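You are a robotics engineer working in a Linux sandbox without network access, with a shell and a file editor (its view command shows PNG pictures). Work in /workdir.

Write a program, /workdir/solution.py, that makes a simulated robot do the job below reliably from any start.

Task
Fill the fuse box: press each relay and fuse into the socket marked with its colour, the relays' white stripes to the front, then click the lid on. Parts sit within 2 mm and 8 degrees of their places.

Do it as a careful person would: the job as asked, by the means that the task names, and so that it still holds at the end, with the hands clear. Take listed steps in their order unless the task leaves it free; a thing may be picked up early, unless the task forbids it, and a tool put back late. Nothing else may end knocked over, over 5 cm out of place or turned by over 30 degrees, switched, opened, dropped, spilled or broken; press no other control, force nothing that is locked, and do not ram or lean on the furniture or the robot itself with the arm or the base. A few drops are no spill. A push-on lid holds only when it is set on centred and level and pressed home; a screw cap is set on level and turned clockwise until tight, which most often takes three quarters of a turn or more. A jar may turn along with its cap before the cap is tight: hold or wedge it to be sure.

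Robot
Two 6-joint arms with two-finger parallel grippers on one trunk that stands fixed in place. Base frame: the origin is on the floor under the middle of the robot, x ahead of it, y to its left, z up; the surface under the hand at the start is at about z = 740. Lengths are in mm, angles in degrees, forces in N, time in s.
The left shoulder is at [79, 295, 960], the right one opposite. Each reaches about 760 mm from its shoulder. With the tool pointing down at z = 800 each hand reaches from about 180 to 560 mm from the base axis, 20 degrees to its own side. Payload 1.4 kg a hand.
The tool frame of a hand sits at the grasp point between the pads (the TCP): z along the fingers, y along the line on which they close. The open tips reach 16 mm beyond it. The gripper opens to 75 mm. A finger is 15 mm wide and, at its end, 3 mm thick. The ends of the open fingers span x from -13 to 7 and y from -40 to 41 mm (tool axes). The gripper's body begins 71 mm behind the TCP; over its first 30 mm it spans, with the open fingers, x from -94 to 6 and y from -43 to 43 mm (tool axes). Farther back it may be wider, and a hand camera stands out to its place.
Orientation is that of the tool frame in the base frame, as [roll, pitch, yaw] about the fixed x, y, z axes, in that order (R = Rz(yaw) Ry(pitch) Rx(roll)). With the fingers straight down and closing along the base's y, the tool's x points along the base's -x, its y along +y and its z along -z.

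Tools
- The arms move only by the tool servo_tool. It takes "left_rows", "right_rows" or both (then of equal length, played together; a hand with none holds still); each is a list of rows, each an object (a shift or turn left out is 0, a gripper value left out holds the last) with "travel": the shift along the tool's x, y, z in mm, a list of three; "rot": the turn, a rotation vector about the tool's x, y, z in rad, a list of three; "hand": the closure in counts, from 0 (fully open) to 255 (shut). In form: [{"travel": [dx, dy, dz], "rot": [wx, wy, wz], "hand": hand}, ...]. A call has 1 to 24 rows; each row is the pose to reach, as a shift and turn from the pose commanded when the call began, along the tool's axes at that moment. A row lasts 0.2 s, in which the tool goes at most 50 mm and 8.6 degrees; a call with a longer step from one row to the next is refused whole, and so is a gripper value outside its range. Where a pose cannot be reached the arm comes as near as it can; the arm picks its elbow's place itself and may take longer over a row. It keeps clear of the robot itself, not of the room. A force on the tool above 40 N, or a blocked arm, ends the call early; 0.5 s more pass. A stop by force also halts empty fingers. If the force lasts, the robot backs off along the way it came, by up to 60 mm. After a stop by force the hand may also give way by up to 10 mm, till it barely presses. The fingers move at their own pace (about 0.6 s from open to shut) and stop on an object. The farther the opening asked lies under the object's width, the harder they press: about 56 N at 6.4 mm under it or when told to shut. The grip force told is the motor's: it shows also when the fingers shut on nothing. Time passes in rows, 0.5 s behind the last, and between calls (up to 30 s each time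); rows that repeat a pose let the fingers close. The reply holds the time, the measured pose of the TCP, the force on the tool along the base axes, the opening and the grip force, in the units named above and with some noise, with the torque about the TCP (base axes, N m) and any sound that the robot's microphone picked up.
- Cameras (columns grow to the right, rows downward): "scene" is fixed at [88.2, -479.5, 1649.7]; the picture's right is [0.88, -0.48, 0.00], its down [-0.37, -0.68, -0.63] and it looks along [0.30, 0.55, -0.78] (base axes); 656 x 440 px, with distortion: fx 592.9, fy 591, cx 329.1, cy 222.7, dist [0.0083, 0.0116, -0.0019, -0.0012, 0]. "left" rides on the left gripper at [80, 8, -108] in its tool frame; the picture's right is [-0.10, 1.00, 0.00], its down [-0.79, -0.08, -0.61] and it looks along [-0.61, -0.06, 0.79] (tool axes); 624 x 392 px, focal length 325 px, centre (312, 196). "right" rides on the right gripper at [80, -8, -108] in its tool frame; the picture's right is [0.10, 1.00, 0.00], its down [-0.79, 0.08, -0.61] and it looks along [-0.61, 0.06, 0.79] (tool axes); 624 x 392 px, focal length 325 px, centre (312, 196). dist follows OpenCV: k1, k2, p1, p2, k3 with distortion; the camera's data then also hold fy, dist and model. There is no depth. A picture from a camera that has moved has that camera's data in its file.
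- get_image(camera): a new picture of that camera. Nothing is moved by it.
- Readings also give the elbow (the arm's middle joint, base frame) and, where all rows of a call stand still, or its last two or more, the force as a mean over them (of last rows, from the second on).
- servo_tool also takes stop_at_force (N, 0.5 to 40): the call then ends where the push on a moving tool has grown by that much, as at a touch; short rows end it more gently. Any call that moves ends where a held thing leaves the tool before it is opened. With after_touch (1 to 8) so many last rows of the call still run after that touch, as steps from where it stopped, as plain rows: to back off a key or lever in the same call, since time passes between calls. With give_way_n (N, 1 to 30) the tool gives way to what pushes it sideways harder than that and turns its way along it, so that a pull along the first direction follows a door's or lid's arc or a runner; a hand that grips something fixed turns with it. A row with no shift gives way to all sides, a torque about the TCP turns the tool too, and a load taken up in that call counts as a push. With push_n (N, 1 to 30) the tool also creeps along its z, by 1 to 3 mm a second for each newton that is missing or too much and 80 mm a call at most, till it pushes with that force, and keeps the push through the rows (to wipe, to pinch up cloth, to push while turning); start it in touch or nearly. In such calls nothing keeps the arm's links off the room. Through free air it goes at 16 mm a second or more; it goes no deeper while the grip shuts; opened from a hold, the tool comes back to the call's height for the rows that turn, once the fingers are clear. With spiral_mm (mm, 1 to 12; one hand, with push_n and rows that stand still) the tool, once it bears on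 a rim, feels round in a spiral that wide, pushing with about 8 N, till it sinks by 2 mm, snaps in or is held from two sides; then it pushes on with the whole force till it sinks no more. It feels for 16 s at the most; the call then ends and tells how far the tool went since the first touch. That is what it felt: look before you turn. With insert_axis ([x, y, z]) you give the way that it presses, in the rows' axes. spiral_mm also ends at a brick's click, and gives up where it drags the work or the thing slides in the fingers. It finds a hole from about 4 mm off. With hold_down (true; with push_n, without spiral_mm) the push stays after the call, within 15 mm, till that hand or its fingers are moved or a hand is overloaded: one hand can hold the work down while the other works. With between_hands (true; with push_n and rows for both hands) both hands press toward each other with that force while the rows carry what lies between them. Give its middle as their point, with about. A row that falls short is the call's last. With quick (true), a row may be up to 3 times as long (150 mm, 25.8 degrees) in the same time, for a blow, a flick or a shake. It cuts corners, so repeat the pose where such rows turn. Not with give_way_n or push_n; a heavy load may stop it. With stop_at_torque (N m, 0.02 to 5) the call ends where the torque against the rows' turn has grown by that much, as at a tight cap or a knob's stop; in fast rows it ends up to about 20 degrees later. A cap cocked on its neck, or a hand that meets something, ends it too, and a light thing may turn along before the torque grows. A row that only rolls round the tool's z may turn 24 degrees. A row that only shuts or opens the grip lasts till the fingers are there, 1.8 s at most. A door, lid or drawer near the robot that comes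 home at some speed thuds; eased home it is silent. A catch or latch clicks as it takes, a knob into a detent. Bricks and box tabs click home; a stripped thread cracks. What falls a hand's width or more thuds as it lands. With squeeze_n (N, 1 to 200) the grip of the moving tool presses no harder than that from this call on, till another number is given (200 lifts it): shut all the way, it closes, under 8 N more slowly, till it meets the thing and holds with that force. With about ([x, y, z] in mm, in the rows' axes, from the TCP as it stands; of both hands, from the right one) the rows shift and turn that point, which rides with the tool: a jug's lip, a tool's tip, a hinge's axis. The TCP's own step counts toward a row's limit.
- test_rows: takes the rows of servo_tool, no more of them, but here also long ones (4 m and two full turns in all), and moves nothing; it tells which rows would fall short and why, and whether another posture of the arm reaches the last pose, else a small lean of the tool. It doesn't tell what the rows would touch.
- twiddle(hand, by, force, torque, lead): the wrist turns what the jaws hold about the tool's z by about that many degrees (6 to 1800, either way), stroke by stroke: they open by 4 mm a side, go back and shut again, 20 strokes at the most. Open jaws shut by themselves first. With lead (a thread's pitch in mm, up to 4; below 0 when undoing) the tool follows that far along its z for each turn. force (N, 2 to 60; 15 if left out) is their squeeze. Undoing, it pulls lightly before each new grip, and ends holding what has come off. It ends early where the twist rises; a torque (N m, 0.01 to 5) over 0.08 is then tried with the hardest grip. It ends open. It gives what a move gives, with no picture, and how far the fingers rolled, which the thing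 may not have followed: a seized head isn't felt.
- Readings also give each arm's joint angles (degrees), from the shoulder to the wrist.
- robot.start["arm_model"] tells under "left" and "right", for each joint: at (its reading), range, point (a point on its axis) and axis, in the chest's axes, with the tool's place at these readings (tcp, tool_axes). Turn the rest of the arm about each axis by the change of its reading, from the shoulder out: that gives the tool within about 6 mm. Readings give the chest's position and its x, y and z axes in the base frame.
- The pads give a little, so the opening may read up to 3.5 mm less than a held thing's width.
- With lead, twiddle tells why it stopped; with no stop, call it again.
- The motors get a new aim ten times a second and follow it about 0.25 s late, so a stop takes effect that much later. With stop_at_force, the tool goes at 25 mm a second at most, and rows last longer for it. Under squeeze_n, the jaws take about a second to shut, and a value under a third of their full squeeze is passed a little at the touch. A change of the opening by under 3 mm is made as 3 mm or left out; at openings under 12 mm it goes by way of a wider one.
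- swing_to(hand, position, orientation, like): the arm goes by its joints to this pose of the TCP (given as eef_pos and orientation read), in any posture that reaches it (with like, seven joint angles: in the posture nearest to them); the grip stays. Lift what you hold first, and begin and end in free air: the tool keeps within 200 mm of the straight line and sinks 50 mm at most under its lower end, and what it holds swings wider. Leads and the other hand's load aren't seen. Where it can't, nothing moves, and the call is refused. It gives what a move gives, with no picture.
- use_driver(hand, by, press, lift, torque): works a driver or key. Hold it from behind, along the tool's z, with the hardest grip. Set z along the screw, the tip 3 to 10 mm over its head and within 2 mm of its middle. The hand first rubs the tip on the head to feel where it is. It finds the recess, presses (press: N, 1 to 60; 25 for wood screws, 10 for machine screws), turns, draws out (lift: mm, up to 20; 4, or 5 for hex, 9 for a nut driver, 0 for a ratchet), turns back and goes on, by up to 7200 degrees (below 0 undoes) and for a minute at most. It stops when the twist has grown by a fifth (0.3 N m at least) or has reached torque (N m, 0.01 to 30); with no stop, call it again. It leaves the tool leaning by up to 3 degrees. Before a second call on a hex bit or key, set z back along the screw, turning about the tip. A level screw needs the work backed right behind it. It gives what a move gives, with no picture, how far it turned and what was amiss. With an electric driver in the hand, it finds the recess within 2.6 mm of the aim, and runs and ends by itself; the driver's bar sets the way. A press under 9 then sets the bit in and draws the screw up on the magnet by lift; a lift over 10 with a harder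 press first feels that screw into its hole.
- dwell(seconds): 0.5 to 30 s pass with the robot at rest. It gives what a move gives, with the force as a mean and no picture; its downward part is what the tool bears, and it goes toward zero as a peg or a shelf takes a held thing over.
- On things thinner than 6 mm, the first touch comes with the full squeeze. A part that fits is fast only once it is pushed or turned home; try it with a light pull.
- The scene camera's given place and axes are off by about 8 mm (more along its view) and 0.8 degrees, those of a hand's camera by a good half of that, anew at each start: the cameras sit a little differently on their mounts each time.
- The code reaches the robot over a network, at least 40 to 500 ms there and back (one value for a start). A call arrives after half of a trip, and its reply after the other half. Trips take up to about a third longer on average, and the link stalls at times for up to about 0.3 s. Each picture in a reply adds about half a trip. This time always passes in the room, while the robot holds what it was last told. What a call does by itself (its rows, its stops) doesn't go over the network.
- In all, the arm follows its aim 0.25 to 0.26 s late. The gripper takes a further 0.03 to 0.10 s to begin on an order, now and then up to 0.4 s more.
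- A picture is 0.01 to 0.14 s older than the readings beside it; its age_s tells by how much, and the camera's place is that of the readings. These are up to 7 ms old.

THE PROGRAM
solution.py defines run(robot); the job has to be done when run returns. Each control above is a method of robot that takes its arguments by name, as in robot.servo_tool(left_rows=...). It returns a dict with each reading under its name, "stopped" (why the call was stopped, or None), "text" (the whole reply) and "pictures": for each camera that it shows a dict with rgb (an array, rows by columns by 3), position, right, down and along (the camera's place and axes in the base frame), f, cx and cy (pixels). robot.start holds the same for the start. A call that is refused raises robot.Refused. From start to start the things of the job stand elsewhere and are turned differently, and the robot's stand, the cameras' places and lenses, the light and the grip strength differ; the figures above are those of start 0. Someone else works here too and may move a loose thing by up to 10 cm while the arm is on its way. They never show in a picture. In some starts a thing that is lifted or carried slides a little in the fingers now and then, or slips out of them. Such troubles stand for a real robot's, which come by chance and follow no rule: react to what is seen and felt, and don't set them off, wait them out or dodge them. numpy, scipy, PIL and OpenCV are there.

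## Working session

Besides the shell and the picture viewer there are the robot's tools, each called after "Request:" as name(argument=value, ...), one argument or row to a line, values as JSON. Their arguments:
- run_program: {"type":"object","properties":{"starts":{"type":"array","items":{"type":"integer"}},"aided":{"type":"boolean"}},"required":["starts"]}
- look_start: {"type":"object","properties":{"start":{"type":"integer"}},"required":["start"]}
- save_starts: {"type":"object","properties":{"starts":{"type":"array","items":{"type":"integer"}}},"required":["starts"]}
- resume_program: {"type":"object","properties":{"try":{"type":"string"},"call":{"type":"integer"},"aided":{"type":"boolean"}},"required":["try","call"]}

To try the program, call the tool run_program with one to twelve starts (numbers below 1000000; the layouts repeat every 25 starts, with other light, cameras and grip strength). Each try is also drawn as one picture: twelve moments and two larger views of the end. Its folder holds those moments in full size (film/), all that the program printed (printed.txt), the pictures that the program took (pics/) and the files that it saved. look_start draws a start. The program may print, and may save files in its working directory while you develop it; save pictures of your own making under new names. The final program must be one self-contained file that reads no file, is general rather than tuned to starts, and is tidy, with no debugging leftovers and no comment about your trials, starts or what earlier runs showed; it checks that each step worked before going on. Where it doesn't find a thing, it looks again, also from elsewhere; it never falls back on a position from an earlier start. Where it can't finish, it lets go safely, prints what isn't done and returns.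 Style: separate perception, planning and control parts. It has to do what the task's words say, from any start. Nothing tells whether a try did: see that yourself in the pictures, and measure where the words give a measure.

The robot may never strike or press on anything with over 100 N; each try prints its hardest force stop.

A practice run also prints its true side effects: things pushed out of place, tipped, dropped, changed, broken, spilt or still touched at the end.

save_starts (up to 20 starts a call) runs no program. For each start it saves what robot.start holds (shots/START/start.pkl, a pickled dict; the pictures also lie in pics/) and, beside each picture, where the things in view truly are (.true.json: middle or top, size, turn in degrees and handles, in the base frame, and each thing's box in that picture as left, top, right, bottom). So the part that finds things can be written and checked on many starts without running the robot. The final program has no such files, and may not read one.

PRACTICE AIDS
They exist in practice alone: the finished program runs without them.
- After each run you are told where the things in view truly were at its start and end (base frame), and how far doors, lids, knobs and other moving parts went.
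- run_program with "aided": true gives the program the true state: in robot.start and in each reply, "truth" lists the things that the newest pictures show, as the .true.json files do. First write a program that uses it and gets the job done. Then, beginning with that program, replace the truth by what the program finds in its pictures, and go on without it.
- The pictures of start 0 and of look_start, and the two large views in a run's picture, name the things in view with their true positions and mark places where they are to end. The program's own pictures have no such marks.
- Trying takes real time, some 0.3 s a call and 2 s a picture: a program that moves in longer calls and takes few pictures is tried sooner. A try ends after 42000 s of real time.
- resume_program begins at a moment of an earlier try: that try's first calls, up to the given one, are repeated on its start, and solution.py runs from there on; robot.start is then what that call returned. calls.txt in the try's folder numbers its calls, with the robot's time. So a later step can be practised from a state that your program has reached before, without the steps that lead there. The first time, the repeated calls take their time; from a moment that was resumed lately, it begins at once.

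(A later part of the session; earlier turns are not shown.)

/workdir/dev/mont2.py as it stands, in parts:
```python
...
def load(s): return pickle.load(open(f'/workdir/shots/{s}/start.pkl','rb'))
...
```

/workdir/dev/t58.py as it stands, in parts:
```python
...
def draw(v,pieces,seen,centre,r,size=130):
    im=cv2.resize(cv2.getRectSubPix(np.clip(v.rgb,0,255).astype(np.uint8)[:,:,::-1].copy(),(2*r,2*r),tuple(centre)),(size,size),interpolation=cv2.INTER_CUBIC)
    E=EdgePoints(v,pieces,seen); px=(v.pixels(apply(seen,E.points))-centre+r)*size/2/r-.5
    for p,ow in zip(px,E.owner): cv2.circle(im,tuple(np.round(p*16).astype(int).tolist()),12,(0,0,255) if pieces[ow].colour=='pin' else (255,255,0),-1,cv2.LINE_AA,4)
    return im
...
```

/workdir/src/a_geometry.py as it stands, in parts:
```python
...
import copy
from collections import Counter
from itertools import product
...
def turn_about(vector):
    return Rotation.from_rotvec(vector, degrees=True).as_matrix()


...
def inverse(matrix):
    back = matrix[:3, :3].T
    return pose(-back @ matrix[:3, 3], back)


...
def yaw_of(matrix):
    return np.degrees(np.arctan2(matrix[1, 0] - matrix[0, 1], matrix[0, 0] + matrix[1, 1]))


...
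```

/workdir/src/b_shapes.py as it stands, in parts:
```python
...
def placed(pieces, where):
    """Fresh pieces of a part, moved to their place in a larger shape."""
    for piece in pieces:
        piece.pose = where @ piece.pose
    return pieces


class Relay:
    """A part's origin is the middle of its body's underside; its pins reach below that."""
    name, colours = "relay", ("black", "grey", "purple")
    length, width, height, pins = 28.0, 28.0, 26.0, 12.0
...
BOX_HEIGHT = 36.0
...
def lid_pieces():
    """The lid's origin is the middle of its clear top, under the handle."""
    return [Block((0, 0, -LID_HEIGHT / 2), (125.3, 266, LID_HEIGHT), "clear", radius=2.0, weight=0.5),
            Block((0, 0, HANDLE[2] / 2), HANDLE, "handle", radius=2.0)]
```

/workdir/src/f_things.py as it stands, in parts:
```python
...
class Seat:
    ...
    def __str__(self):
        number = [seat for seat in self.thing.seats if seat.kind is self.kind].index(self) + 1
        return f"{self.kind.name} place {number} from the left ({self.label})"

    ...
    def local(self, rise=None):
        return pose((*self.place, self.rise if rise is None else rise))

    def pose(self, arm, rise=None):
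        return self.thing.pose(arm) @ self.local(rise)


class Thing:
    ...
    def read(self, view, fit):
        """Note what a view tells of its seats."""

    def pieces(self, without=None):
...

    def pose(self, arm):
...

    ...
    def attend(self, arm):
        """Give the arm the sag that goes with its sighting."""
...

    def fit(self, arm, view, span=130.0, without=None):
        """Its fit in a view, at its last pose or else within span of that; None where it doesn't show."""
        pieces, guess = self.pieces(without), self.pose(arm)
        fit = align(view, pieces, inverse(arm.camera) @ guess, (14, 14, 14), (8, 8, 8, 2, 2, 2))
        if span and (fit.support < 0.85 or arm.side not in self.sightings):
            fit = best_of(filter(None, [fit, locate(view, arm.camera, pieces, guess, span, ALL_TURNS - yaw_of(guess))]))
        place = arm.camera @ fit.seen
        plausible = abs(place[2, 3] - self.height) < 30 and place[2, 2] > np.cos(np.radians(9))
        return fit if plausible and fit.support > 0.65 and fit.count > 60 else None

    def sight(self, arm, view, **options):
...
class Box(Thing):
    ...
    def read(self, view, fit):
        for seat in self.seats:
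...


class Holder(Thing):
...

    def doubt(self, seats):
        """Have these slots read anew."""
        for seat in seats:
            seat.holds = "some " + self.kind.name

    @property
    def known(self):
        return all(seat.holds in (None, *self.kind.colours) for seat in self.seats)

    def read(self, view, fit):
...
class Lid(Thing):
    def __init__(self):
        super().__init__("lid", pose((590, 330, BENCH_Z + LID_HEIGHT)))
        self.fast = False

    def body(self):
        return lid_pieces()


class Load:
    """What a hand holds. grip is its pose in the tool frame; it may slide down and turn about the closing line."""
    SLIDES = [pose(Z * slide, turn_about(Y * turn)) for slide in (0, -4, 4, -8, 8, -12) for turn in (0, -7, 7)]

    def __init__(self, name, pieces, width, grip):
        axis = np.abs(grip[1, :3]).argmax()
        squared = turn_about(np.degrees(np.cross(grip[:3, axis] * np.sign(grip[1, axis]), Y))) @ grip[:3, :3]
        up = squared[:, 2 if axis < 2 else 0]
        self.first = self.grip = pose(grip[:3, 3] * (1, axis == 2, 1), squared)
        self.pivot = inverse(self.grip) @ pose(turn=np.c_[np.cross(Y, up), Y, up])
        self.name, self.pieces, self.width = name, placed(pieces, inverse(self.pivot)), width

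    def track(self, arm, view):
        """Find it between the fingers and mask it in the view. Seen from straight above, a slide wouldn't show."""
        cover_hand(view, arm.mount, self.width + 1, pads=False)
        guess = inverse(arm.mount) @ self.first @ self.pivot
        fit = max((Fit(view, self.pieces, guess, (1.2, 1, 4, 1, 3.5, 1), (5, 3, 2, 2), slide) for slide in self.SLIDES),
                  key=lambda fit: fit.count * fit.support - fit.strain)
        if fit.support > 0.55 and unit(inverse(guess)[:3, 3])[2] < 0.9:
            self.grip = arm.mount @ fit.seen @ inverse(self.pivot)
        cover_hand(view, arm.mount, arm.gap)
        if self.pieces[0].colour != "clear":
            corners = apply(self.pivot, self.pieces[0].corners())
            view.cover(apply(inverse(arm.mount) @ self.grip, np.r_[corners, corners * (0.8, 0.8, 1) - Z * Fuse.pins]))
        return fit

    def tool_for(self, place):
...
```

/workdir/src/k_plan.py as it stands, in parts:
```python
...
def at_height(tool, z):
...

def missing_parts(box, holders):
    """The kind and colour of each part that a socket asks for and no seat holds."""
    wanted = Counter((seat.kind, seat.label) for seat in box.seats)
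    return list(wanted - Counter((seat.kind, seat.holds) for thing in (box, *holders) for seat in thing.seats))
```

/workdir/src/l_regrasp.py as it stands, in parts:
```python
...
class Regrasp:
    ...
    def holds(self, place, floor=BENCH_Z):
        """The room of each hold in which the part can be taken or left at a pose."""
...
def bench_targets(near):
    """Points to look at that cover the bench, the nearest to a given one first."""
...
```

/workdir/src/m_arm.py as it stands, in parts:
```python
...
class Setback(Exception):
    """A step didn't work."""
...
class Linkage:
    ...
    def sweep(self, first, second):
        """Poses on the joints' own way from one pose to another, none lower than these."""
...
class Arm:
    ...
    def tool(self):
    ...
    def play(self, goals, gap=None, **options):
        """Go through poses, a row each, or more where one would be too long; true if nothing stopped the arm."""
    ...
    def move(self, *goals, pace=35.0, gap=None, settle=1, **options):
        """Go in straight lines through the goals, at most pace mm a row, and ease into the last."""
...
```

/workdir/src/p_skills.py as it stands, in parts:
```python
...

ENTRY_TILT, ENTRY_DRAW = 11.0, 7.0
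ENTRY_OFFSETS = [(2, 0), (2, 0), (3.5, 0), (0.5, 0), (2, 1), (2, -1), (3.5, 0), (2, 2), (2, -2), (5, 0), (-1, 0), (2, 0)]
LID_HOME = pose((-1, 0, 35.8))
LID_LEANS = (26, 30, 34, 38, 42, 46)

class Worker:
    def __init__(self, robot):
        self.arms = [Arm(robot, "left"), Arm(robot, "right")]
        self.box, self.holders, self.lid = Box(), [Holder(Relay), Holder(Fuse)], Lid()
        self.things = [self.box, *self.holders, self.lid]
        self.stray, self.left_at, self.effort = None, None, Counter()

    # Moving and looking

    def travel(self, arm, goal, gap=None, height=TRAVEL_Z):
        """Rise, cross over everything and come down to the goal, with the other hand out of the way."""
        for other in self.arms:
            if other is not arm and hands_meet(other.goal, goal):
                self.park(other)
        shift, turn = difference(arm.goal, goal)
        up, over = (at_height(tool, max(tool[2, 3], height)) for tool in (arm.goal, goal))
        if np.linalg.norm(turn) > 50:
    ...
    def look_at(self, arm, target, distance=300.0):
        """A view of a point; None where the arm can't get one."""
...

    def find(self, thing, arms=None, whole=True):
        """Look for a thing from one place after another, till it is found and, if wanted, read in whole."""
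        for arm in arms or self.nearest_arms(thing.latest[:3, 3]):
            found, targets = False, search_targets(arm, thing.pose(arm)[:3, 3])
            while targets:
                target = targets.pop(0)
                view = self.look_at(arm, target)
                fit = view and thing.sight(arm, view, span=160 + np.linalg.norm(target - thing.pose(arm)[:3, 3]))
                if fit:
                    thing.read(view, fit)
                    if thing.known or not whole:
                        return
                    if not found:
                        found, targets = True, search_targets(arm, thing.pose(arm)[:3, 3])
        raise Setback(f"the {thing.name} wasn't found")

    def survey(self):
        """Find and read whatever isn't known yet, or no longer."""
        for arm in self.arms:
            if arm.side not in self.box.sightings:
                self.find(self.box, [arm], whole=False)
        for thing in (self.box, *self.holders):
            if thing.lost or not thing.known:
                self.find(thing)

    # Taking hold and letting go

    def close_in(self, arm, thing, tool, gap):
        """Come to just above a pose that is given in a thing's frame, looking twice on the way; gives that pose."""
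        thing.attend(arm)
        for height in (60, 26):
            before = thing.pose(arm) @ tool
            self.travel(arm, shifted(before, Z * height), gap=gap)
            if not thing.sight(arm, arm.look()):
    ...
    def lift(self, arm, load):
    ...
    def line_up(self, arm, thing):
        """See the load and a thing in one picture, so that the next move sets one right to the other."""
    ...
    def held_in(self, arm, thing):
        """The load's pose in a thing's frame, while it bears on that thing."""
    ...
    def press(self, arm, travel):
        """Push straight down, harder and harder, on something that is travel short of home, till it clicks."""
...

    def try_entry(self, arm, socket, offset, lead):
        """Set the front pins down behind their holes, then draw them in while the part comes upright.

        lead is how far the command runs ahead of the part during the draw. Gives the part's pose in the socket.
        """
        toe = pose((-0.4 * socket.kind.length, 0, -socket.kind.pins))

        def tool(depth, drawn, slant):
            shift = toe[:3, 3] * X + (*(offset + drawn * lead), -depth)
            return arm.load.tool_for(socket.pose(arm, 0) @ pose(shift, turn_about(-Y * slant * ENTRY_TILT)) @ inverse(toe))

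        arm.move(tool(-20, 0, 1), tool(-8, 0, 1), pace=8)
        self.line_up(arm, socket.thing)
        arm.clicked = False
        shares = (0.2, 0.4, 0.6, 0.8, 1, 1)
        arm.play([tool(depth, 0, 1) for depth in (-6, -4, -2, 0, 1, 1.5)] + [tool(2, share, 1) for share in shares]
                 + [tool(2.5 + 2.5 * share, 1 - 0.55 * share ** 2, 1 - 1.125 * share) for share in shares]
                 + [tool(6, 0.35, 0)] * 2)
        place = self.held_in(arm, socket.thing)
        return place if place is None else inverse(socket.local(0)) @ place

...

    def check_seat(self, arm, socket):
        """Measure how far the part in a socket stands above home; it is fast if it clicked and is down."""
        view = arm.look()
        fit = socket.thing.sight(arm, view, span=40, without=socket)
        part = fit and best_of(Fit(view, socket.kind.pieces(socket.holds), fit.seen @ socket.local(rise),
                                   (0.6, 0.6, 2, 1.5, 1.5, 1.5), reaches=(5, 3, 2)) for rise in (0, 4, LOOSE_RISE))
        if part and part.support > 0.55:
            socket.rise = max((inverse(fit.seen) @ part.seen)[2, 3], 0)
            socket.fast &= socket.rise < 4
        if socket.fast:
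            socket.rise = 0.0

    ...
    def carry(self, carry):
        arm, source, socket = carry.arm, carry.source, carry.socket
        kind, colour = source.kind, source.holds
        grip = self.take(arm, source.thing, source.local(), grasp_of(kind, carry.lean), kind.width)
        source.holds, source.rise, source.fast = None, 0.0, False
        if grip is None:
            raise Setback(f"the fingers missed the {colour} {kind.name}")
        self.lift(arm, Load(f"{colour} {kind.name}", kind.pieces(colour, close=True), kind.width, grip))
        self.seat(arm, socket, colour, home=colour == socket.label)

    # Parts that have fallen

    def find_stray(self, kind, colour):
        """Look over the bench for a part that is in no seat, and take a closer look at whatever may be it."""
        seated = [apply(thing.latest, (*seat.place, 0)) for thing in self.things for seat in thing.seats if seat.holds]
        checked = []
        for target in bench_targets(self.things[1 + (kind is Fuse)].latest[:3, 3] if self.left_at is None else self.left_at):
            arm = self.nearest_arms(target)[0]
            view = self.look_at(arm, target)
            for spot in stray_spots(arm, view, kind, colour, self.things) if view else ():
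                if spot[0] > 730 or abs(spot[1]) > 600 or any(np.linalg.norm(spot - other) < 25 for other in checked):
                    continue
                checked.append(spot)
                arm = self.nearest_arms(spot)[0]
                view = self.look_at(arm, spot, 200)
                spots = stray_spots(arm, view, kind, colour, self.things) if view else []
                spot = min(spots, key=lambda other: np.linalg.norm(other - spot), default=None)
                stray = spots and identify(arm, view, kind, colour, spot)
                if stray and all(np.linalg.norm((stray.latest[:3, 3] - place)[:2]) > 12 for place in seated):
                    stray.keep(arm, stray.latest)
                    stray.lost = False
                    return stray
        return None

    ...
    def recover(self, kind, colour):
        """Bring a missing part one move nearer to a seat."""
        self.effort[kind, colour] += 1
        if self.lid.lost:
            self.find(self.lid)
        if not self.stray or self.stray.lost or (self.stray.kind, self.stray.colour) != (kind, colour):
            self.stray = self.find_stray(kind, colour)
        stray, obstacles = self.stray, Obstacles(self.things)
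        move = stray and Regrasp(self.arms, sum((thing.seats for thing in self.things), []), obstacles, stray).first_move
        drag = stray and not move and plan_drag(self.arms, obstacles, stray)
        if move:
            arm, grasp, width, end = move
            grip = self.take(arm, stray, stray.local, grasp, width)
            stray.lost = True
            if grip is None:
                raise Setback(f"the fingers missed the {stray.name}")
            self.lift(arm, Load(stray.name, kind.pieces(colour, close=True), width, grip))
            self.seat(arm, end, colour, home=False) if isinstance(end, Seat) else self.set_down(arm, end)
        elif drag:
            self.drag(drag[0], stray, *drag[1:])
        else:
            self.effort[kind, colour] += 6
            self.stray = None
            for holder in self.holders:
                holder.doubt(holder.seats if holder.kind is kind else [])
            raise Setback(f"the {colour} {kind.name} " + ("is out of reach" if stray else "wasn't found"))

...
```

```bash
cd /workdir; cat src/m_arm.py dev/dbg.py dev/z_flip.py dev/z_drop.py dev/dig.py
```

```text
# ======================================================================================
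# Control: one arm with its gripper and camera
# ======================================================================================

FULL_GAP = 75.0
TRUNK_FRONT = 180.0


class Setback(Exception):
    """A step didn't work."""


def rows_between(first, second, pace, turn_pace):
    shift, turn = difference(first, second)
    return max(np.linalg.norm(shift) / pace, np.linalg.norm(turn) / turn_pace, 1e-6)


class Linkage:
    """The arm's joints, to tell which poses it reaches."""
    JOINTS, ELBOW = [0, 1, 3, 4, 5, 6], 2

    def __init__(self, start, side):
        model, chest = start["arm_model"][side], np.array(start["chest position"])
        self.rest, self.limits = np.array(model["at"])[self.JOINTS], np.array(model["range"])[self.JOINTS]
        self.points, self.axes = np.array(model["point"])[self.JOINTS] + chest, unit(np.array(model["axis"])[self.JOINTS])
        self.tool = pose(model["tcp"] + chest, Rotation.from_matrix(np.array(model["tool_axes"]).T).as_matrix())

    def forward(self, angles):
        """The tool's pose and how it changes with each joint."""
        chain, points, axes = np.eye(4), [], []
        turns = turn_about(self.axes * (angles - self.rest)[:, None])
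        for point, axis, turn in zip(self.points, self.axes, turns):
            points.append(apply(chain, point))
            axes.append(chain[:3, :3] @ axis)
            chain = chain @ pose(point - turn @ point, turn)
        tool = chain @ self.tool
        return tool, np.c_[np.radians(np.cross(axes, tool[:3, 3] - points)), axes].T

    def angles(self, goal):
        """Joint angles that reach a pose, or None."""
        angles, scale = self.rest.copy(), np.array([1, 1, 1, 3, 3, 3])
        for _ in range(30):
            tool, jacobian = self.forward(angles)
            error, jacobian = np.concatenate(difference(tool, goal)) * scale, jacobian * scale[:, None]
            if np.linalg.norm(error) < 0.05:
                return angles
            change = np.linalg.solve(jacobian.T @ jacobian + 0.01 * np.eye(6), jacobian.T @ error)
            angles += change * min(1, 25 / np.abs(change).max())
        return None

    def margin(self, goal):
        """Degrees left to the nearest joint limit at a pose; below 0 where it isn't reached.

        It counts less near full stretch, where the elbow's angle buys little reach, and near or far across the trunk.
        """
        angles = self.angles(goal)
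        if angles is None:
            return -90.0
        bend = angles[self.ELBOW] - self.limits[self.ELBOW, 0]
        ahead = min((x - TRUNK_FRONT for x, y, _ in apply(goal, HAND_CORNERS) if abs(y) < 440), default=90)
        across = -goal[1, 3] * np.sign(self.points[0, 1])
        return min(*(angles - self.limits[:, 0]), *(self.limits[:, 1] - angles),
                   bend ** 2 / 42, 3 * ahead, (230 - across) / 2)

    def sweep(self, first, second):
        """Poses on the joints' own way from one pose to another, none lower than these."""
        start, end = self.angles(first), self.angles(second)
        if start is None or end is None:
            return []
        poses = [self.forward(start + share * (end - start))[0] for share in np.linspace(0, 1, 7)[1:-1]]
        return [at_height(tool, max(tool[2, 3], min(first[2, 3], second[2, 3]))) for tool in poses]


class Arm:
    """Poses here are believed ones: the readings, turned about the wrist by the sag seen in pictures."""

    def __init__(self, robot, side):
        self.robot, self.side = robot, side
        self.linkage = Linkage(robot.start, side)
        self.sag, self.load, self.clicked = 2.0 * Y, None, False
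        self.take(robot.start)
        self.trim()
        picture = robot.start["pictures"][side]
        self.balance = colour_balance(picture)
        view = View(picture, self.balance)
        self.told_mount, self.mount_fits = inverse(self.read) @ view.told, []
        self.calibrate(view)

    def calibrate(self, view):
        """Find the camera's place on the hand; the best of the first few pictures counts."""
        self.mount_fits.append(fit_fingers(view, self.told_mount, self.gap))
        self.mount = inverse(best_of(self.mount_fits).seen)

    def take(self, reply):
        self.reply = reply
        self.clicked |= any(word in str(reply.get("heard")) for word in ("snap", "click"))
        turn = Rotation.from_euler("xyz", reply[self.side + "_orientation"], degrees=True).as_matrix()
        self.read = pose(reply[self.side + "_eef_pos"], turn)
        self.gap, self.force = reply[self.side + "_finger_gap"], np.array(reply[self.side + "_ft_force"])

    def heading(self, tool):
        """The turn about the vertical from the base's x to the arm's plane."""
        out = apply(tool, WRIST) - self.linkage.points[0]
        return turn_about(Z * np.degrees(np.arctan2(out[1], out[0])))

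    def sagged(self, tool, sign):
        wrist, turn = apply(tool, WRIST), turn_about(sign * self.heading(tool) @ self.sag)
        return pose(wrist - turn @ wrist, turn) @ tool

    @property
    def tool(self):
        return self.sagged(self.read, 1)

    @property
    def goal(self):
        return self.sagged(self.aim, 1)

    @property
    def camera(self):
        return self.tool @ self.mount

    def margin(self, goal):
        return self.linkage.margin(self.sagged(goal, -1))

    def level_by(self, seen):
        """Learn the sag from the seen pose of a thing that is known to be level."""
        for _ in range(2):
            up = (self.camera @ seen)[:3, 2]
            self.sag += self.heading(self.read).T @ np.degrees(np.cross(up, Z))

    def look(self):
        """A view from the hand, with the hand and its load masked."""
        view = View(self.robot.get_image(camera=self.side)["pictures"][self.side], self.balance)
        if len(self.mount_fits) < 4 and self.gap > FULL_GAP - 2:
            self.calibrate(view)
        cover_hand(view, self.mount, self.gap)
        if self.load:
            self.load.track(self, view)
        return view

    def trim(self):
        """Take the command's present lead over the readings as the one to keep."""
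        self.aim = self.read

    def play(self, goals, gap=None, **options):
        """Go through poses, a row each, or more where one would be too long; true if nothing stopped the arm."""
        corners, poses = [self.aim] + [self.sagged(goal, -1) for goal in goals], []
        for last, corner in zip(corners, corners[1:]):
            count = int(rows_between(last, corner, 48, 8.2)) + 1
            poses += [between(last, corner, (row + 1) / count) for row in range(count)]
        for first in range(0, len(poses), 24):
            steps = [inverse(self.aim) @ row for row in poses[first:first + 24]]
            rows = [{"travel": step[:3, 3].tolist(), "rot": np.radians(turn_vector(step)).tolist()} for step in steps]
            if gap is not None:
                for row in rows:
                    row["hand"] = int(round(np.clip(254 * (1 - gap / FULL_GAP), 0, 255))) if gap else 255
            self.take(self.robot.servo_tool(**{self.side + "_rows": rows}, **options))
            self.aim = self.aim @ steps[-1]
            stopped = self.reply["stopped"] or "out of reach" in self.reply["text"]
            if stopped:
                self.trim()
            if self.load and (self.gap < self.load.width - 4 or "left the tool" in str(stopped)):
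                lost, self.load = self.load, None
                raise Setback(f"the {lost.name} slipped out of the fingers")
            if stopped:
                return False
        return True

    def move(self, *goals, pace=35.0, gap=None, settle=1, **options):
        """Go in straight lines through the goals, at most pace mm a row, and ease into the last."""
        corners = [self.goal, *goals]
        lengths = [rows_between(last, corner, pace, 6.5) for last, corner in zip(corners, corners[1:])]
        marks = np.r_[0, np.cumsum(lengths)]
        count = int(np.ceil(marks[-1])) + 2
        speeds = np.minimum(np.minimum(0.5 * np.arange(1, count + 1), 0.25 * 2.0 ** np.arange(count)[::-1]), 1)
        poses = []
        for way in np.cumsum(speeds) / speeds.sum() * marks[-1]:
            leg = min(np.searchsorted(marks, way), len(lengths)) - 1
            poses.append(between(corners[leg], corners[leg + 1], (way - marks[leg]) / lengths[leg]))
        return self.play(poses + poses[-1:] * settle, gap, **options)

    def grip(self, gap, **options):
        return self.play([self.goal] * 2, gap, **options)




# ---- dev instrumentation
import pickle, time, traceback
np.set_printoptions(suppress=True,precision=2,linewidth=200)
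LOG=[]; RB=[None]
class Rec:
    def __init__(s,robot): s.r=robot; s.start=robot.start; s.Refused=robot.Refused; s.last=robot.start; s.truth=robot.start.get('truth'); s.n=0
    def __getattr__(s,name):
        def call(**kw):
            r=getattr(s.r,name)(**kw); s.n+=1
            q=r
            if name=='get_image':
                q=dict(r); q['pictures']={c:{**p,'rgb':cv2.imencode('.png',p['rgb'])[1]} for c,p in r['pictures'].items()}
            LOG.append(dict(name=name,kw=kw,r=q,last=s.last,n=s.n))
            if name=='get_image': s.truth=r.get('truth')
            elif name!='test_rows':
                s.last=r
                x=[l for l in r['text'].split('\n') if not l.startswith(('left_','right_','chest','time_s','left joints','right joints','stops so'))]
                if x: say('REPLY',x)
            return r
        return call
def P6(T): return np.r_[T[:3,3],turn_vector(T)]
TRACE=open('trace.txt','w')
_print=print
def say(*a): _print(f'[{RB[0].n} {RB[0].last["time_s"]:.0f}s]',*a,flush=True,file=TRACE)
def print(*a): _print(*a); say('PRINT',*a)
def hook(owner,name,after=None,before=None):
    isdict=isinstance(owner,dict); old=owner[name] if isdict else getattr(owner,name)
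    def new(*a,**k):
        if before: before(*a,**k)
        r=old(*a,**k)
        if after: after(r,*a,**k)
        return r
    if isdict: owner[name]=new
    else: setattr(owner,name,new)
def mark(**k):
    if LOG: LOG[-1].setdefault('marks',[]).append(k)
def _sight(f,t,arm,view,**k):
    say('  see',t.name,arm.side,*((P6(t.latest),'sup %.2f'%f.support,f.count,'sag',arm.sag[:2]) if f else ('NONE',)))
    mark(what='sight',name=t.name,seen=f and f.seen,mount=arm.mount,camera=arm.camera,gap=arm.gap,seats=[(s.holds,s.rise) for s in t.seats])
hook(Thing,'sight',_sight)
def _track(f,l,arm,view):
    say('  held',P6(inverse(l.first)@l.grip),'sup %.2f'%f.support,f.count)
    mark(what='track',first=l.first,grip=l.grip,mount=arm.mount,colour=l.pieces[0].colour,width=l.width)
hook(Load,'track',_track)
hook(Arm,'calibrate',lambda r,a,v: say('  mount',a.side,P6(inverse(a.told_mount)@inverse(a.mount_fits[-1].seen))[:3],'%.2f'%a.mount_fits[-1].support))
hook(Worker,'find',lambda r,w,t,*a,**k: say('FOUND',t.name,[s.label or s.holds for s in t.seats]))
hook(Worker,'carry',before=lambda w,c: say('CARRY',c.arm.side,c.source.holds,'from',c.source.thing.name,c.source.place,'to',c.socket,'lean',c.lean,'room %.0f'%c.room))
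hook(Worker,'held_in',lambda r,w,a,t: say('  inbox',None if r is None else P6(r),'F',a.force,'lead',(a.aim-a.read)[:3,3]))
hook(Worker,'take',lambda r,w,a,t,lo,g,*x,**k: say('  took',None if r is None else P6(g@r),'gap',a.gap))
hook(Worker,'press',lambda r,w,a,h: say('  pressed',r,[(e['n'],e['r'][a.side+'_ft_force'][2]) for e in LOG[-8:] if e['name']=='servo_tool']))
hook(Worker,'check_seat',lambda r,w,a,s: say('  seat',s,s.holds,'rise %.1f'%s.rise,s.fast))
hook(Worker,'try_entry',lambda r,w,a,s,o,l: say('ENTRY',s.kind.name,a.side,o,l,None if r is None else P6(r)))
def _true(name): return [(t['centre'],t['yaw'],t['tilt']) for t in RB[0].truth or [] if t['name']==name and (t['tilt']>20 or not 763<t['centre'][2]<790)]
hook(Worker,'find_stray',lambda r,w,k,c: say('STRAY',c,k.name,r and (P6(r.latest),'pins',-(r.latest@r.local)[:3,2]),_true(c+' '+k.name)))
hook(globals(),'identify',lambda r,a,v,k,c,sp: say('  identify',sp,r and P6(r.latest)))
def _desc(t):
    f=np.cross(t[:3,1],Z); return 'yaw %.0f lean %.0f'%(np.degrees(np.arctan2(f[1],f[0])),np.degrees(np.arcsin(t[:3,2]@unit(f))))
def _regrasp(r,R,arms,seats,O,st):
    m=R.first_move
    say('REGRASP',m and (m[0].side,m[2],_desc(st.latest@st.local@m[1]),'->',str(m[3]) if isinstance(m[3],Seat) else (m[3][:3,3],-m[3][:3,2],_desc(m[3]@m[1])),R.worth))
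hook(Regrasp,'__init__',_regrasp)
hook(Worker,'drag',before=lambda w,a,st,t,sh: say('DRAG',a.side,_desc(st.latest@t),sh))
_run=run
def run(robot):
    RB[0]=Rec(robot); t0=time.process_time()
    try: _run(RB[0])
    except Exception: say('CRASH',traceback.format_exc()); _print('CRASH')
    finally:
        say('END cpu %.0f'%(time.process_time()-t0),'pictures',sum(e['name']=='get_image' for e in LOG))
        pickle.dump(LOG,open('log.pkl','wb'))

# experiment: entries with the turned-over grip
def _entry(w,arm,socket,tilt,x0,draw,sweep,depth):
    toe=pose((-0.4*socket.kind.length,0,-socket.kind.pins))
    heading=yaw_of(arm.heading(arm.tool))-yaw_of(socket.pose(arm))
    lead=-draw*np.array([1,np.tan(np.radians(np.clip(heading-12*np.sign(heading),-45,45)))])
    def tool(d,drawn,slant,side=0):
        shift=toe[:3,3]*X+(*(np.array([x0,side])+drawn*lead),-d)
        return arm.load.tool_for(socket.pose(arm,0)@pose(shift,turn_about(-Y*slant*tilt))@inverse(toe))
    s0=sweep[0] if sweep else 0
    arm.move(tool(-20,0,1,s0),tool(-8,0,1,s0),pace=8)
    w.line_up(arm,socket.thing)
    ys=[y for a,b in zip(sweep,sweep[1:]) for y in np.linspace(a,b,int(abs(a-b)/1.2)+2)[1:]]
    shares=(0.2,0.4,0.6,0.8,1,1)
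    arm.play([tool(d*1.0,0,1,s0) for d in (-6,-4,-2,0,depth/2,depth)]+[tool(depth,0,1,y) for y in ys]+[tool(depth,sh,1) for sh in shares]
             +[tool(depth+(5-depth)*sh,1-0.55*sh**2,1-1.125*sh) for sh in shares]+[tool(6.5,0.35,0)]*2)
    place=w.held_in(arm,socket.thing); place=place if place is None else inverse(socket.local(0))@place
    t=min([t for t in RB[0].truth if t['name']==arm.load.name],key=lambda t:np.linalg.norm(t['centre']-arm.tool[:3,3]),default=None)
    say('VAR',(tilt,x0,draw,sweep,depth),arm.side,socket.thing.name,None if place is None else P6(place),t and (t['centre'],t['tilt']),'TRUE_RISE',t and t['centre'][2]-5-socket.thing.height)
    arm.move(at_height(arm.goal,arm.load.tool_for(socket.pose(arm,socket.kind.pins+6))[2,3]),pace=5,settle=0)
VARS=[(11,2,7,(),2),(8,2,7,(-3,4,0),2.5),(8,2,7,(3,-4,0),2.5),(8,2,7,(-4,5,-4,0),3.5),(0,0,0,(-4,5,-4,0),3.5),(5,1.5,5,(0,-4,4,-2,0),3)]
class Done(Exception): pass
def _seat(w,arm,socket,colour,home):
    others=[s for s in socket.thing.seats if s is not socket]
    socket.thing.attend(arm)
    w.travel(arm,arm.load.tool_for(socket.pose(arm,socket.kind.pins+26))); w.line_up(arm,socket.thing)
    for v in VARS*3: _entry(w,arm,socket,*v)
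    raise Done
def _run(robot):
    w=Worker(robot); w.survey(); h=w.holders[1]; arm=w.arms[1]; w.find(w.lid)
    if not missing_parts(w.box,w.holders):
        seat=max(h.seats,key=lambda s:-s.place[1]-s.place[0]); colour=seat.holds
        lean,room=choose_lean(arm,[seat.pose(arm)],lambda l:grasp_of(Fuse,l))
        grip=w.take(arm,h,seat.local(),grasp_of(Fuse,lean),9); seat.holds=None
        w.lift(arm,Load(f'{colour} fuse',Fuse.pieces(colour,True),9,grip))
        w.set_down(arm,level_pose(Obstacles(w.things).free_spot(-50),20)@resting(Fuse,turn_about(X*12)))
    Worker.seat=_seat
    for k in range(8):
        try:
            w.survey(); w.recover(*missing_parts(w.box,w.holders)[0])
        except Setback as e: print('Setback',e)
        except Done: break

# experiment: drop parts on purpose and photograph them
import random
def _true(name_part):
    return [t for t in RB[0].truth if name_part in t['name']]
def _run(robot):
    w=Worker(robot); w.survey(); rng=random.Random(int(robot.start['left_eef_pos'][0]*10)); n=0
    for h in w.holders:
        arm=w.arms[h.kind is Fuse]
        for seat in h.seats[:5] if h.kind is Relay else h.seats[1::2]+h.seats[:1]:
            if not seat.holds: continue
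            try:
                kind,colour=seat.kind,seat.holds
                lean,room=choose_lean(arm,[seat.pose(arm)],lambda l:grasp_of(kind,l))
                grip=w.take(arm,h,seat.local(),grasp_of(kind,lean),kind.width)
                seat.holds=None
                if grip is None: continue
                sg=1 if kind is Relay else -1
                for _ in range(50):
                    p=np.array([rng.uniform(340,540),w.box.latest[1,3]+sg*rng.uniform(-30,260),860]); goal=hand_pose(p,rng.uniform(-30,30),24)
                    if arm.margin(goal)>20: break
                w.travel(arm,goal)
                arm.play([shifted(goal,np.array([rng.uniform(-10,10),rng.uniform(-10,10),0])*k/4) for k in range(1,5)],gap=kind.width+6)
                say('DROP',colour,kind.name,p)
                target=np.array([p[0],p[1],750.])
                for d,sw in ((300,0),(200,-25),(200,25)):
                    tool=viewpoint(arm,target+np.array([rng.uniform(-8,8),rng.uniform(-8,8),0]),d,sw); n+=1
                    if tool is None: say('no viewpoint',d,target); continue
                    w.travel(arm,tool,gap=75); v=arm.look()
                    mark(what='stray',camera=arm.camera,mount=arm.mount,gap=arm.gap,balance=arm.balance,d=d,name=f'{colour} {kind.name}',side=arm.side,
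                         things=[(t.name,t.pose(arm),[(s.holds,s.rise) for s in t.seats]) for t in (w.box,*w.holders)])
                    c=[t for t in _true(f'{colour} {kind.name}') if t['tilt']>20 or t['centre'][2]<763 or t['centre'][2]>770]
                    if c:
                        t=min(c,key=lambda t:np.linalg.norm(np.array(t['centre'])-target)); target=np.array(t['centre']); say('  true',t)
            except Setback as e: print(e)
import sys,re,glob
for d in sorted(sum((glob.glob(f'/workdir/runs/{a}*') for a in sys.argv[1:]),[])):
    print('=====',d); n=0; tries=[]; k=0; prev=None
    for l in open(d+'/trace.txt'):
        l=l.rstrip(); body=re.sub(r'^\[\d+ \d+s\] *','',l)
        nums=lambda: [float(x) for x in re.findall(r'-?\d+\.?\d*(?:e-?\d+)?',body)]
        show=False
        if body.startswith('CARRY'):
            if k: tries.append(k)
            k=0; last=l
        elif body.startswith('ENTRY'): k+=1
        elif body.startswith('inbox'): show='None' in body
        elif body.startswith('held'):
            v=nums(); show=abs(v[2])>3 or abs(v[4])>4.5 or abs(v[0])>3.5 or v[6]<0.6
        elif body.startswith('see'): show='NONE' in body or float(body.split('sup ')[1][:4])<0.7
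        elif body.startswith('seat'): 
            w=body.split(); r=float(w[-2]); show= w[-1]!='True' and not (6<r<10.5 and body.split('(')[1].split(')')[0]!=w[-4])
        elif body.startswith('pressed'): show='True' not in body
        elif body.startswith('REPLY'): show=body!="REPLY ['heard: snap']"
        elif body.startswith('took'): v=nums(); show='None' in body or max(map(abs,v[:3]))>2.6
        elif body.startswith('mount'): show=False
        elif body.startswith('FOUND'): show=not any(x in body for x in ("['grey', 'black', 'purple', 'black', 'grey', 'orange', 'yellow', 'blue', 'green', 'red', 'yellow', 'orange', 'green']","['grey', 'grey', 'black', 'purple', 'black']","['yellow', 'yellow', 'green', 'green', 'orange', 'orange', 'red', 'blue']","lid []"))
        else: show=True
        if show and body!=prev: print(l[:230]); prev=body
    print('entries',tries+[k])
```

```bash
cd /workdir; cp -r src keep/src024; python - <<'EOF'
import re
def sub(path, old, new, count=1):
    s=open(path).read()
    assert s.count(old)>=1, (path, old)
    open(path,'w').write(s.replace(old,new,count))

# --- things
f='src/f_things.py'
sub(f,'''        return fit if plausible and fit.support > 0.65 and fit.count > 60 else None
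''','''        return fit if plausible and fit.count > 60 and self.matches(fit) else None

    def matches(self, fit):
        return fit.support > 0.65
''')
sub(f,'''        self.fast = False

    def body(self):
        return lid_pieces()
''','''        self.height += (LID_HOME[2, 3] + BOX_HEIGHT - LID_HEIGHT) / 2  # It may rest on the bench or on the box.
        self.fast = False

    def body(self):
        return lid_pieces()

    def matches(self, fit):
        """Its clear edges may be faint; then the handle has to show well."""
        handle = fit.found[fit.edges.owner == 1]
        return super().matches(fit) or (fit.support > 0.52 and handle.sum() > max(0.85 * len(handle), 20))
''')
sub(f,'''        self.name, self.pieces, self.width = name, placed(pieces, inverse(self.pivot)), width
''','''        self.name, self.pieces, self.width = name, placed(pieces, inverse(self.pivot)), width
        self.origin, self.tracked = origin, False
''')
sub(f,'''    def __init__(self, name, pieces, width, grip):''','''    def __init__(self, name, pieces, width, grip, origin):''')
sub(f,'''    """What a hand holds. grip is its pose in the tool frame; it may slide down and turn about the closing line."""''',
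'''    """What a hand holds. grip is its pose in the tool frame, origin the pose in which it can be laid back.

    It may slide down in the fingers and turn about their closing line.
    """''')
sub(f,'''            self.grip = arm.mount @ fit.seen @ inverse(self.pivot)
''','''            self.grip, self.tracked = arm.mount @ fit.seen @ inverse(self.pivot), True
''')
sub(f,'''        return f"{self.kind.name} place {number} from the left ({self.label})"''',
      '''        return f"{self.kind.name} place {number} of the {self.thing.name}"''')
sub(f,'''    @property
    def known(self):
        return all(seat.label for seat in self.seats)
''','''    def doubt(self, seats):
        """Have these sockets' labels read anew."""
        for seat in seats:
            seat.label = None

    @property
    def known(self):
        return all(seat.label for seat in self.seats)
''')
sub('src/b_shapes.py','''    return pieces



LID_HEIGHT = 45.0
''','''    return pieces


LID_HEIGHT = 45.0
LID_HOME = pose((-1, 0, 35.8))
''')

# --- arm
f='src/m_arm.py'
sub(f,'''    """A step didn't work."""
''','''    """A step didn't work."""


class Slip(Setback):
    """A hand has lost its load near a place."""

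    def __init__(self, load, place):
        super().__init__(f"the {load.name} slipped out of the fingers")
        self.place = place
''')
sub(f,'''                raise Setback(f"the {lost.name} slipped out of the fingers")''','''                raise Slip(lost, self.tool[:3, 3])''')

# --- plan
f='src/k_plan.py'
sub(f,'''def missing_parts(box, holders):
    """The kind and colour of each part that a socket asks for and no seat holds."""
    wanted = Counter((seat.kind, seat.label) for seat in box.seats)
    return list(wanted - Counter((seat.kind, seat.holds) for thing in (box, *holders) for seat in thing.seats))
''','''def count_parts(box, holders):
    """By kind and colour: the parts that a socket asks for and no seat holds, and those that no socket asks for."""
    wanted = Counter((seat.kind, seat.label) for seat in box.seats)
    held = Counter((seat.kind, seat.holds) for thing in (box, *holders) for seat in thing.seats if seat.holds)
    return list(wanted - held), list(held - wanted)
''')
EOF
grep -n "missing_parts" -r src dev/*.py | cut -c1-150
```

```text
src/p_skills.py:310:        missing = [part for part in missing_parts(self.box, self.holders) if self.effort[part] < (7 if carry else 24)]
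dev/z_flip.py:31:    if not missing_parts(w.box,w.holders):
dev/z_flip.py:40:            w.survey(); w.recover(*missing_parts(w.box,w.holders)[0])
dev/z_stray.py:8:            m=missing_parts(w.box,w.holders)
```

```bash
cd /workdir; python - <<'EOF'
def sub(path, old, new, count=1):
    s=open(path).read()
    assert s.count(old)>=1, (path, old)
    open(path,'w').write(s.replace(old,new,count))
f='src/p_skills.py'
sub(f,'''ENTRY_TILT, ENTRY_DRAW = 11.0, 7.0
ENTRY_OFFSETS = [(2, 0), (2, 0), (3.5, 0), (0.5, 0), (2, 1), (2, -1), (3.5, 0), (2, 2), (2, -2), (5, 0), (-1, 0), (2, 0)]
LID_HOME = pose((-1, 0, 35.8))
LID_LEANS''','''# A way to work pins into their holes: the part's tilt, how far it is drawn forward,
# how deep it is pressed meanwhile, and the ends of a sweep from side to side before that.
Entry = namedtuple("Entry", "tilt draw depth sweep")
AIMED, SWEPT = Entry(11.0, 7.0, 2.0, [0]), Entry(5.0, 5.0, 3.0, [0, -4, 4, -2, 0])
ENTRIES = [(AIMED, 2), (AIMED, 2), (SWEPT, 1.5), (SWEPT, 3.5), (AIMED, 3.5), (SWEPT, -0.5), (SWEPT, 1.5), (AIMED, 0.5),
           (SWEPT, 5), (SWEPT, -2), (SWEPT, 1.5)]
LID_LEANS''')
sub('src/a_geometry.py','from collections import Counter','from collections import Counter, namedtuple')
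sub(f,'''    def find(self, thing, arms=None, whole=True):''','''    def find(self, thing, arms=None, whole=True, distance=300.0):''')
sub(f,'''                view = self.look_at(arm, target)
                fit = view and thing''','''                view = self.look_at(arm, target, distance)
                fit = view and thing''')
sub(f,'''        for thing in (self.box, *self.holders):
            if thing.lost or not thing.known:
                self.find(thing)
''','''        for thing in (self.box, *self.holders):
            needed = thing is self.box or any(seat.holds for seat in thing.seats)
            if needed and (thing.lost or not thing.known):
                self.find(thing)

    def read_again(self, kind):
        """Read the colours of a kind's labels and parts anew, each time from closer by."""
        self.effort[kind] += 1
        for thing in (self.box, self.holder_of(kind)):
            thing.doubt([seat for seat in thing.seats if seat.kind is kind and not seat.done])
            self.find(thing, distance=300.0 - 35 * self.effort[kind])
''')
sub(f,'''    # Moving and looking
''','''    def holder_of(self, kind):
        return next(holder for holder in self.holders if holder.kind is kind)

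    # Moving and looking
''')
s=open(f).read()
a=s.index('    def try_entry('); b=s.index('    def check_seat(')
s=s[:a]+'''    def feel_pins(self, arm, socket):
        """Learn how deep the load sits in the fingers by setting its pins down beside their holes."""
        pins, before = socket.kind.pins, arm.goal
        above, down = (arm.load.tool_for(socket.pose(arm, pins + rise) @ pose(4.5 * Y)) for rise in (8, -5))
        arm.move(above, pace=8)
        self.line_up(arm, socket.thing)
        arm.move(down, pace=3)
        place = self.held_in(arm, socket.thing)
        if place is not None:
            arm.load.grip = arm.load.grip @ pose(Z * (pins - place[2, 3]))
        arm.move(before, pace=8, settle=0)

    def try_entry(self, arm, socket, entry, behind, lead):
        """Set the front pins down behind their holes, then draw them in while the part comes upright.

        lead is how far the command runs ahead of the part during the draw. Gives the part's pose in the socket.
        """
        toe = pose((-0.4 * socket.kind.length, 0, -socket.kind.pins))

        def tool(depth, side=0.0, drawn=0.0, slant=1.0):
            shift = toe[:3, 3] * X + (*((behind, side) + drawn * lead), -depth)
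            return arm.load.tool_for(socket.pose(arm, 0) @ pose(shift, turn_about(-Y * slant * entry.tilt)) @ inverse(toe))

        arm.move(tool(-20), tool(-8), pace=8)
        self.line_up(arm, socket.thing)
        arm.clicked = False
        sides = [side for first, last in zip(entry.sweep, entry.sweep[1:])
                 for side in np.linspace(first, last, int(abs(last - first) / 1.2) + 2)[1:]]
        shares, depth = (0.2, 0.4, 0.6, 0.8, 1, 1), entry.depth
        arm.play([tool(step) for step in (-6, -4, -2, 0, depth / 2, depth)]
                 + [tool(depth, side) for side in sides] + [tool(depth, 0, share) for share in shares]
                 + [tool(depth + (5 - depth) * share, 0, 1 - 0.55 * share ** 2, 1 - 1.125 * share) for share in shares]
                 + [tool(6, 0, 0.35, 0)] * 2)
        place = self.held_in(arm, socket.thing)
        return place if place is None else inverse(socket.local(0)) @ place

    def insert(self, arm, socket, home):
        """Get the held part's pins into a seat and, if it is to go home, press it till it clicks."""
        socket.thing.attend(arm)
        self.travel(arm, arm.load.tool_for(socket.pose(arm, socket.kind.pins + 26)))
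        self.line_up(arm, socket.thing)
        entries = [(entry, behind) for entry, behind in ENTRIES if arm.load.tracked or entry is SWEPT]
        if socket.label and not arm.load.tracked:
            self.feel_pins(arm, socket)
        # The arm is softest across its own plane, so a straight draw needs a sideways lead.
        heading = yaw_of(arm.heading(arm.tool)) - yaw_of(socket.pose(arm))
        way = -np.array([1, np.tan(np.radians(np.clip(heading - 12 * np.sign(heading), -45, 45)))])
        correction = np.zeros(2)
        for entry, behind in entries:
            place = self.try_entry(arm, socket, entry, behind, entry.draw * way + correction)
            off, rise = (np.zeros(2), socket.kind.pins) if place is None else (place[:2, 3], place[2, 3])
            pressing = home and arm.load.clearance > 1
            if rise < 9.8 or (pressing and rise < 10.7 and np.linalg.norm(off) < 1.3):
                socket.rise, socket.fast = rise, pressing and self.press(arm, rise)
                if socket.fast or not pressing:
                    return
            else:
                correction = np.clip(correction - 0.6 * off, -3, 3)
            arm.move(at_height(arm.goal, arm.load.tool_for(socket.pose(arm, socket.kind.pins + 6))[2, 3]), pace=5, settle=0)
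        raise Setback(f"the {arm.load.name} doesn't go into {socket}")

'''+s[b:]
open(f,'w').write(s)
sub(f,'''        self.lift(arm, Load(f"{colour} {kind.name}", kind.pieces(colour, close=True), kind.width, grip))
        self.seat(arm, socket, colour, home=colour == socket.label)
''','''        self.lift(arm, Load(f"{colour} {kind.name}", kind.pieces(colour, close=True), kind.width, grip))
        try:
            self.seat(arm, socket, colour, home=colour == socket.label)
        except Setback:
            if arm.load:
                self.seat(arm, source, colour, home=False)
            raise
''')
sub(f,'''bench_targets(self.things[1 + (kind is Fuse)].latest[:3, 3] if self.left_at is None else self.left_at)''',
      '''bench_targets(self.holder_of(kind).latest[:3, 3] if self.left_at is None else self.left_at)''')
sub(f,'''            for holder in self.holders:
                holder.doubt(holder.seats if holder.kind is kind else [])
''','''            self.holder_of(kind).doubt(self.holder_of(kind).seats)
''')
EOF
sed -n '/def recover/,$p' src/p_skills.py
```

```text
    def recover(self, kind, colour):
        """Bring a missing part one move nearer to a seat."""
        self.effort[kind, colour] += 1
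        if self.lid.lost:
            self.find(self.lid)
        if not self.stray or self.stray.lost or (self.stray.kind, self.stray.colour) != (kind, colour):
            self.stray = self.find_stray(kind, colour)
        stray, obstacles = self.stray, Obstacles(self.things)
        move = stray and Regrasp(self.arms, sum((thing.seats for thing in self.things), []), obstacles, stray).first_move
        drag = stray and not move and plan_drag(self.arms, obstacles, stray)
        if move:
            arm, grasp, width, end = move
            grip = self.take(arm, stray, stray.local, grasp, width)
            stray.lost = True
            if grip is None:
                raise Setback(f"the fingers missed the {stray.name}")
            self.lift(arm, Load(stray.name, kind.pieces(colour, close=True), width, grip))
            self.seat(arm, end, colour, home=False) if isinstance(end, Seat) else self.set_down(arm, end)
        elif drag:
            self.drag(drag[0], stray, *drag[1:])
        else:
            self.effort[kind, colour] += 6
            self.stray = None
            self.holder_of(kind).doubt(self.holder_of(kind).seats)
            raise Setback(f"the {colour} {kind.name} " + ("is out of reach" if stray else "wasn't found"))

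    # The lid

    def close_lid(self):
        self.find(self.lid)
        height = self.box.latest[2, 3] + Relay.height + LID_HEIGHT + 35
        options = [(*choose_lean(arm, [self.lid.pose(arm), self.box.pose(arm) @ LID_HOME], lid_grasp, LID_LEANS, height), arm)
                   for arm in self.arms]
        lean, _, arm = max(options, key=lambda option: option[1])
        grip = self.take(arm, self.lid, np.eye(4), lid_grasp(lean), HANDLE[1])
        if grip is None:
            raise Setback("the fingers missed the lid's handle")
        self.lift(arm, Load("lid", lid_pieces(), HANDLE[1], grip))

        def tool(above):
            return arm.load.tool_for(shifted(self.box.pose(arm) @ LID_HOME, Z * above))

        rim = LID_HEIGHT - LID_HOME[2, 3]
        self.box.attend(arm)
        self.travel(arm, tool(rim + 36), height=height)
        self.line_up(arm, self.box)
        for _ in range(4):
            arm.move(tool(rim + 8), pace=10)
            self.line_up(arm, self.box)
            arm.clicked = False
            arm.move(tool(0), pace=3)
            place = self.held_in(arm, self.box)
            centred = place is not None and np.abs((place - LID_HOME)[:3, 3]).max() < 5
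            if (arm.clicked or centred) and self.press(arm, 1.5):
                self.lid.fast = True
                return self.let_go(arm, HANDLE[1])
        raise Setback("the lid doesn't click on")

    # The whole job

    def step(self):
        """Do the next thing that the job needs."""
        self.survey()
        carry = plan_next(self.arms, self.box, self.holders)
        missing = [part for part in missing_parts(self.box, self.holders) if self.effort[part] < (7 if carry else 24)]
        if missing:
            self.recover(*missing[0])
        elif carry:
            self.carry(carry)
        elif all(seat.done for seat in self.box.seats):
            self.close_lid()
        else:
            raise Setback("no part can be brought to the open sockets")
```

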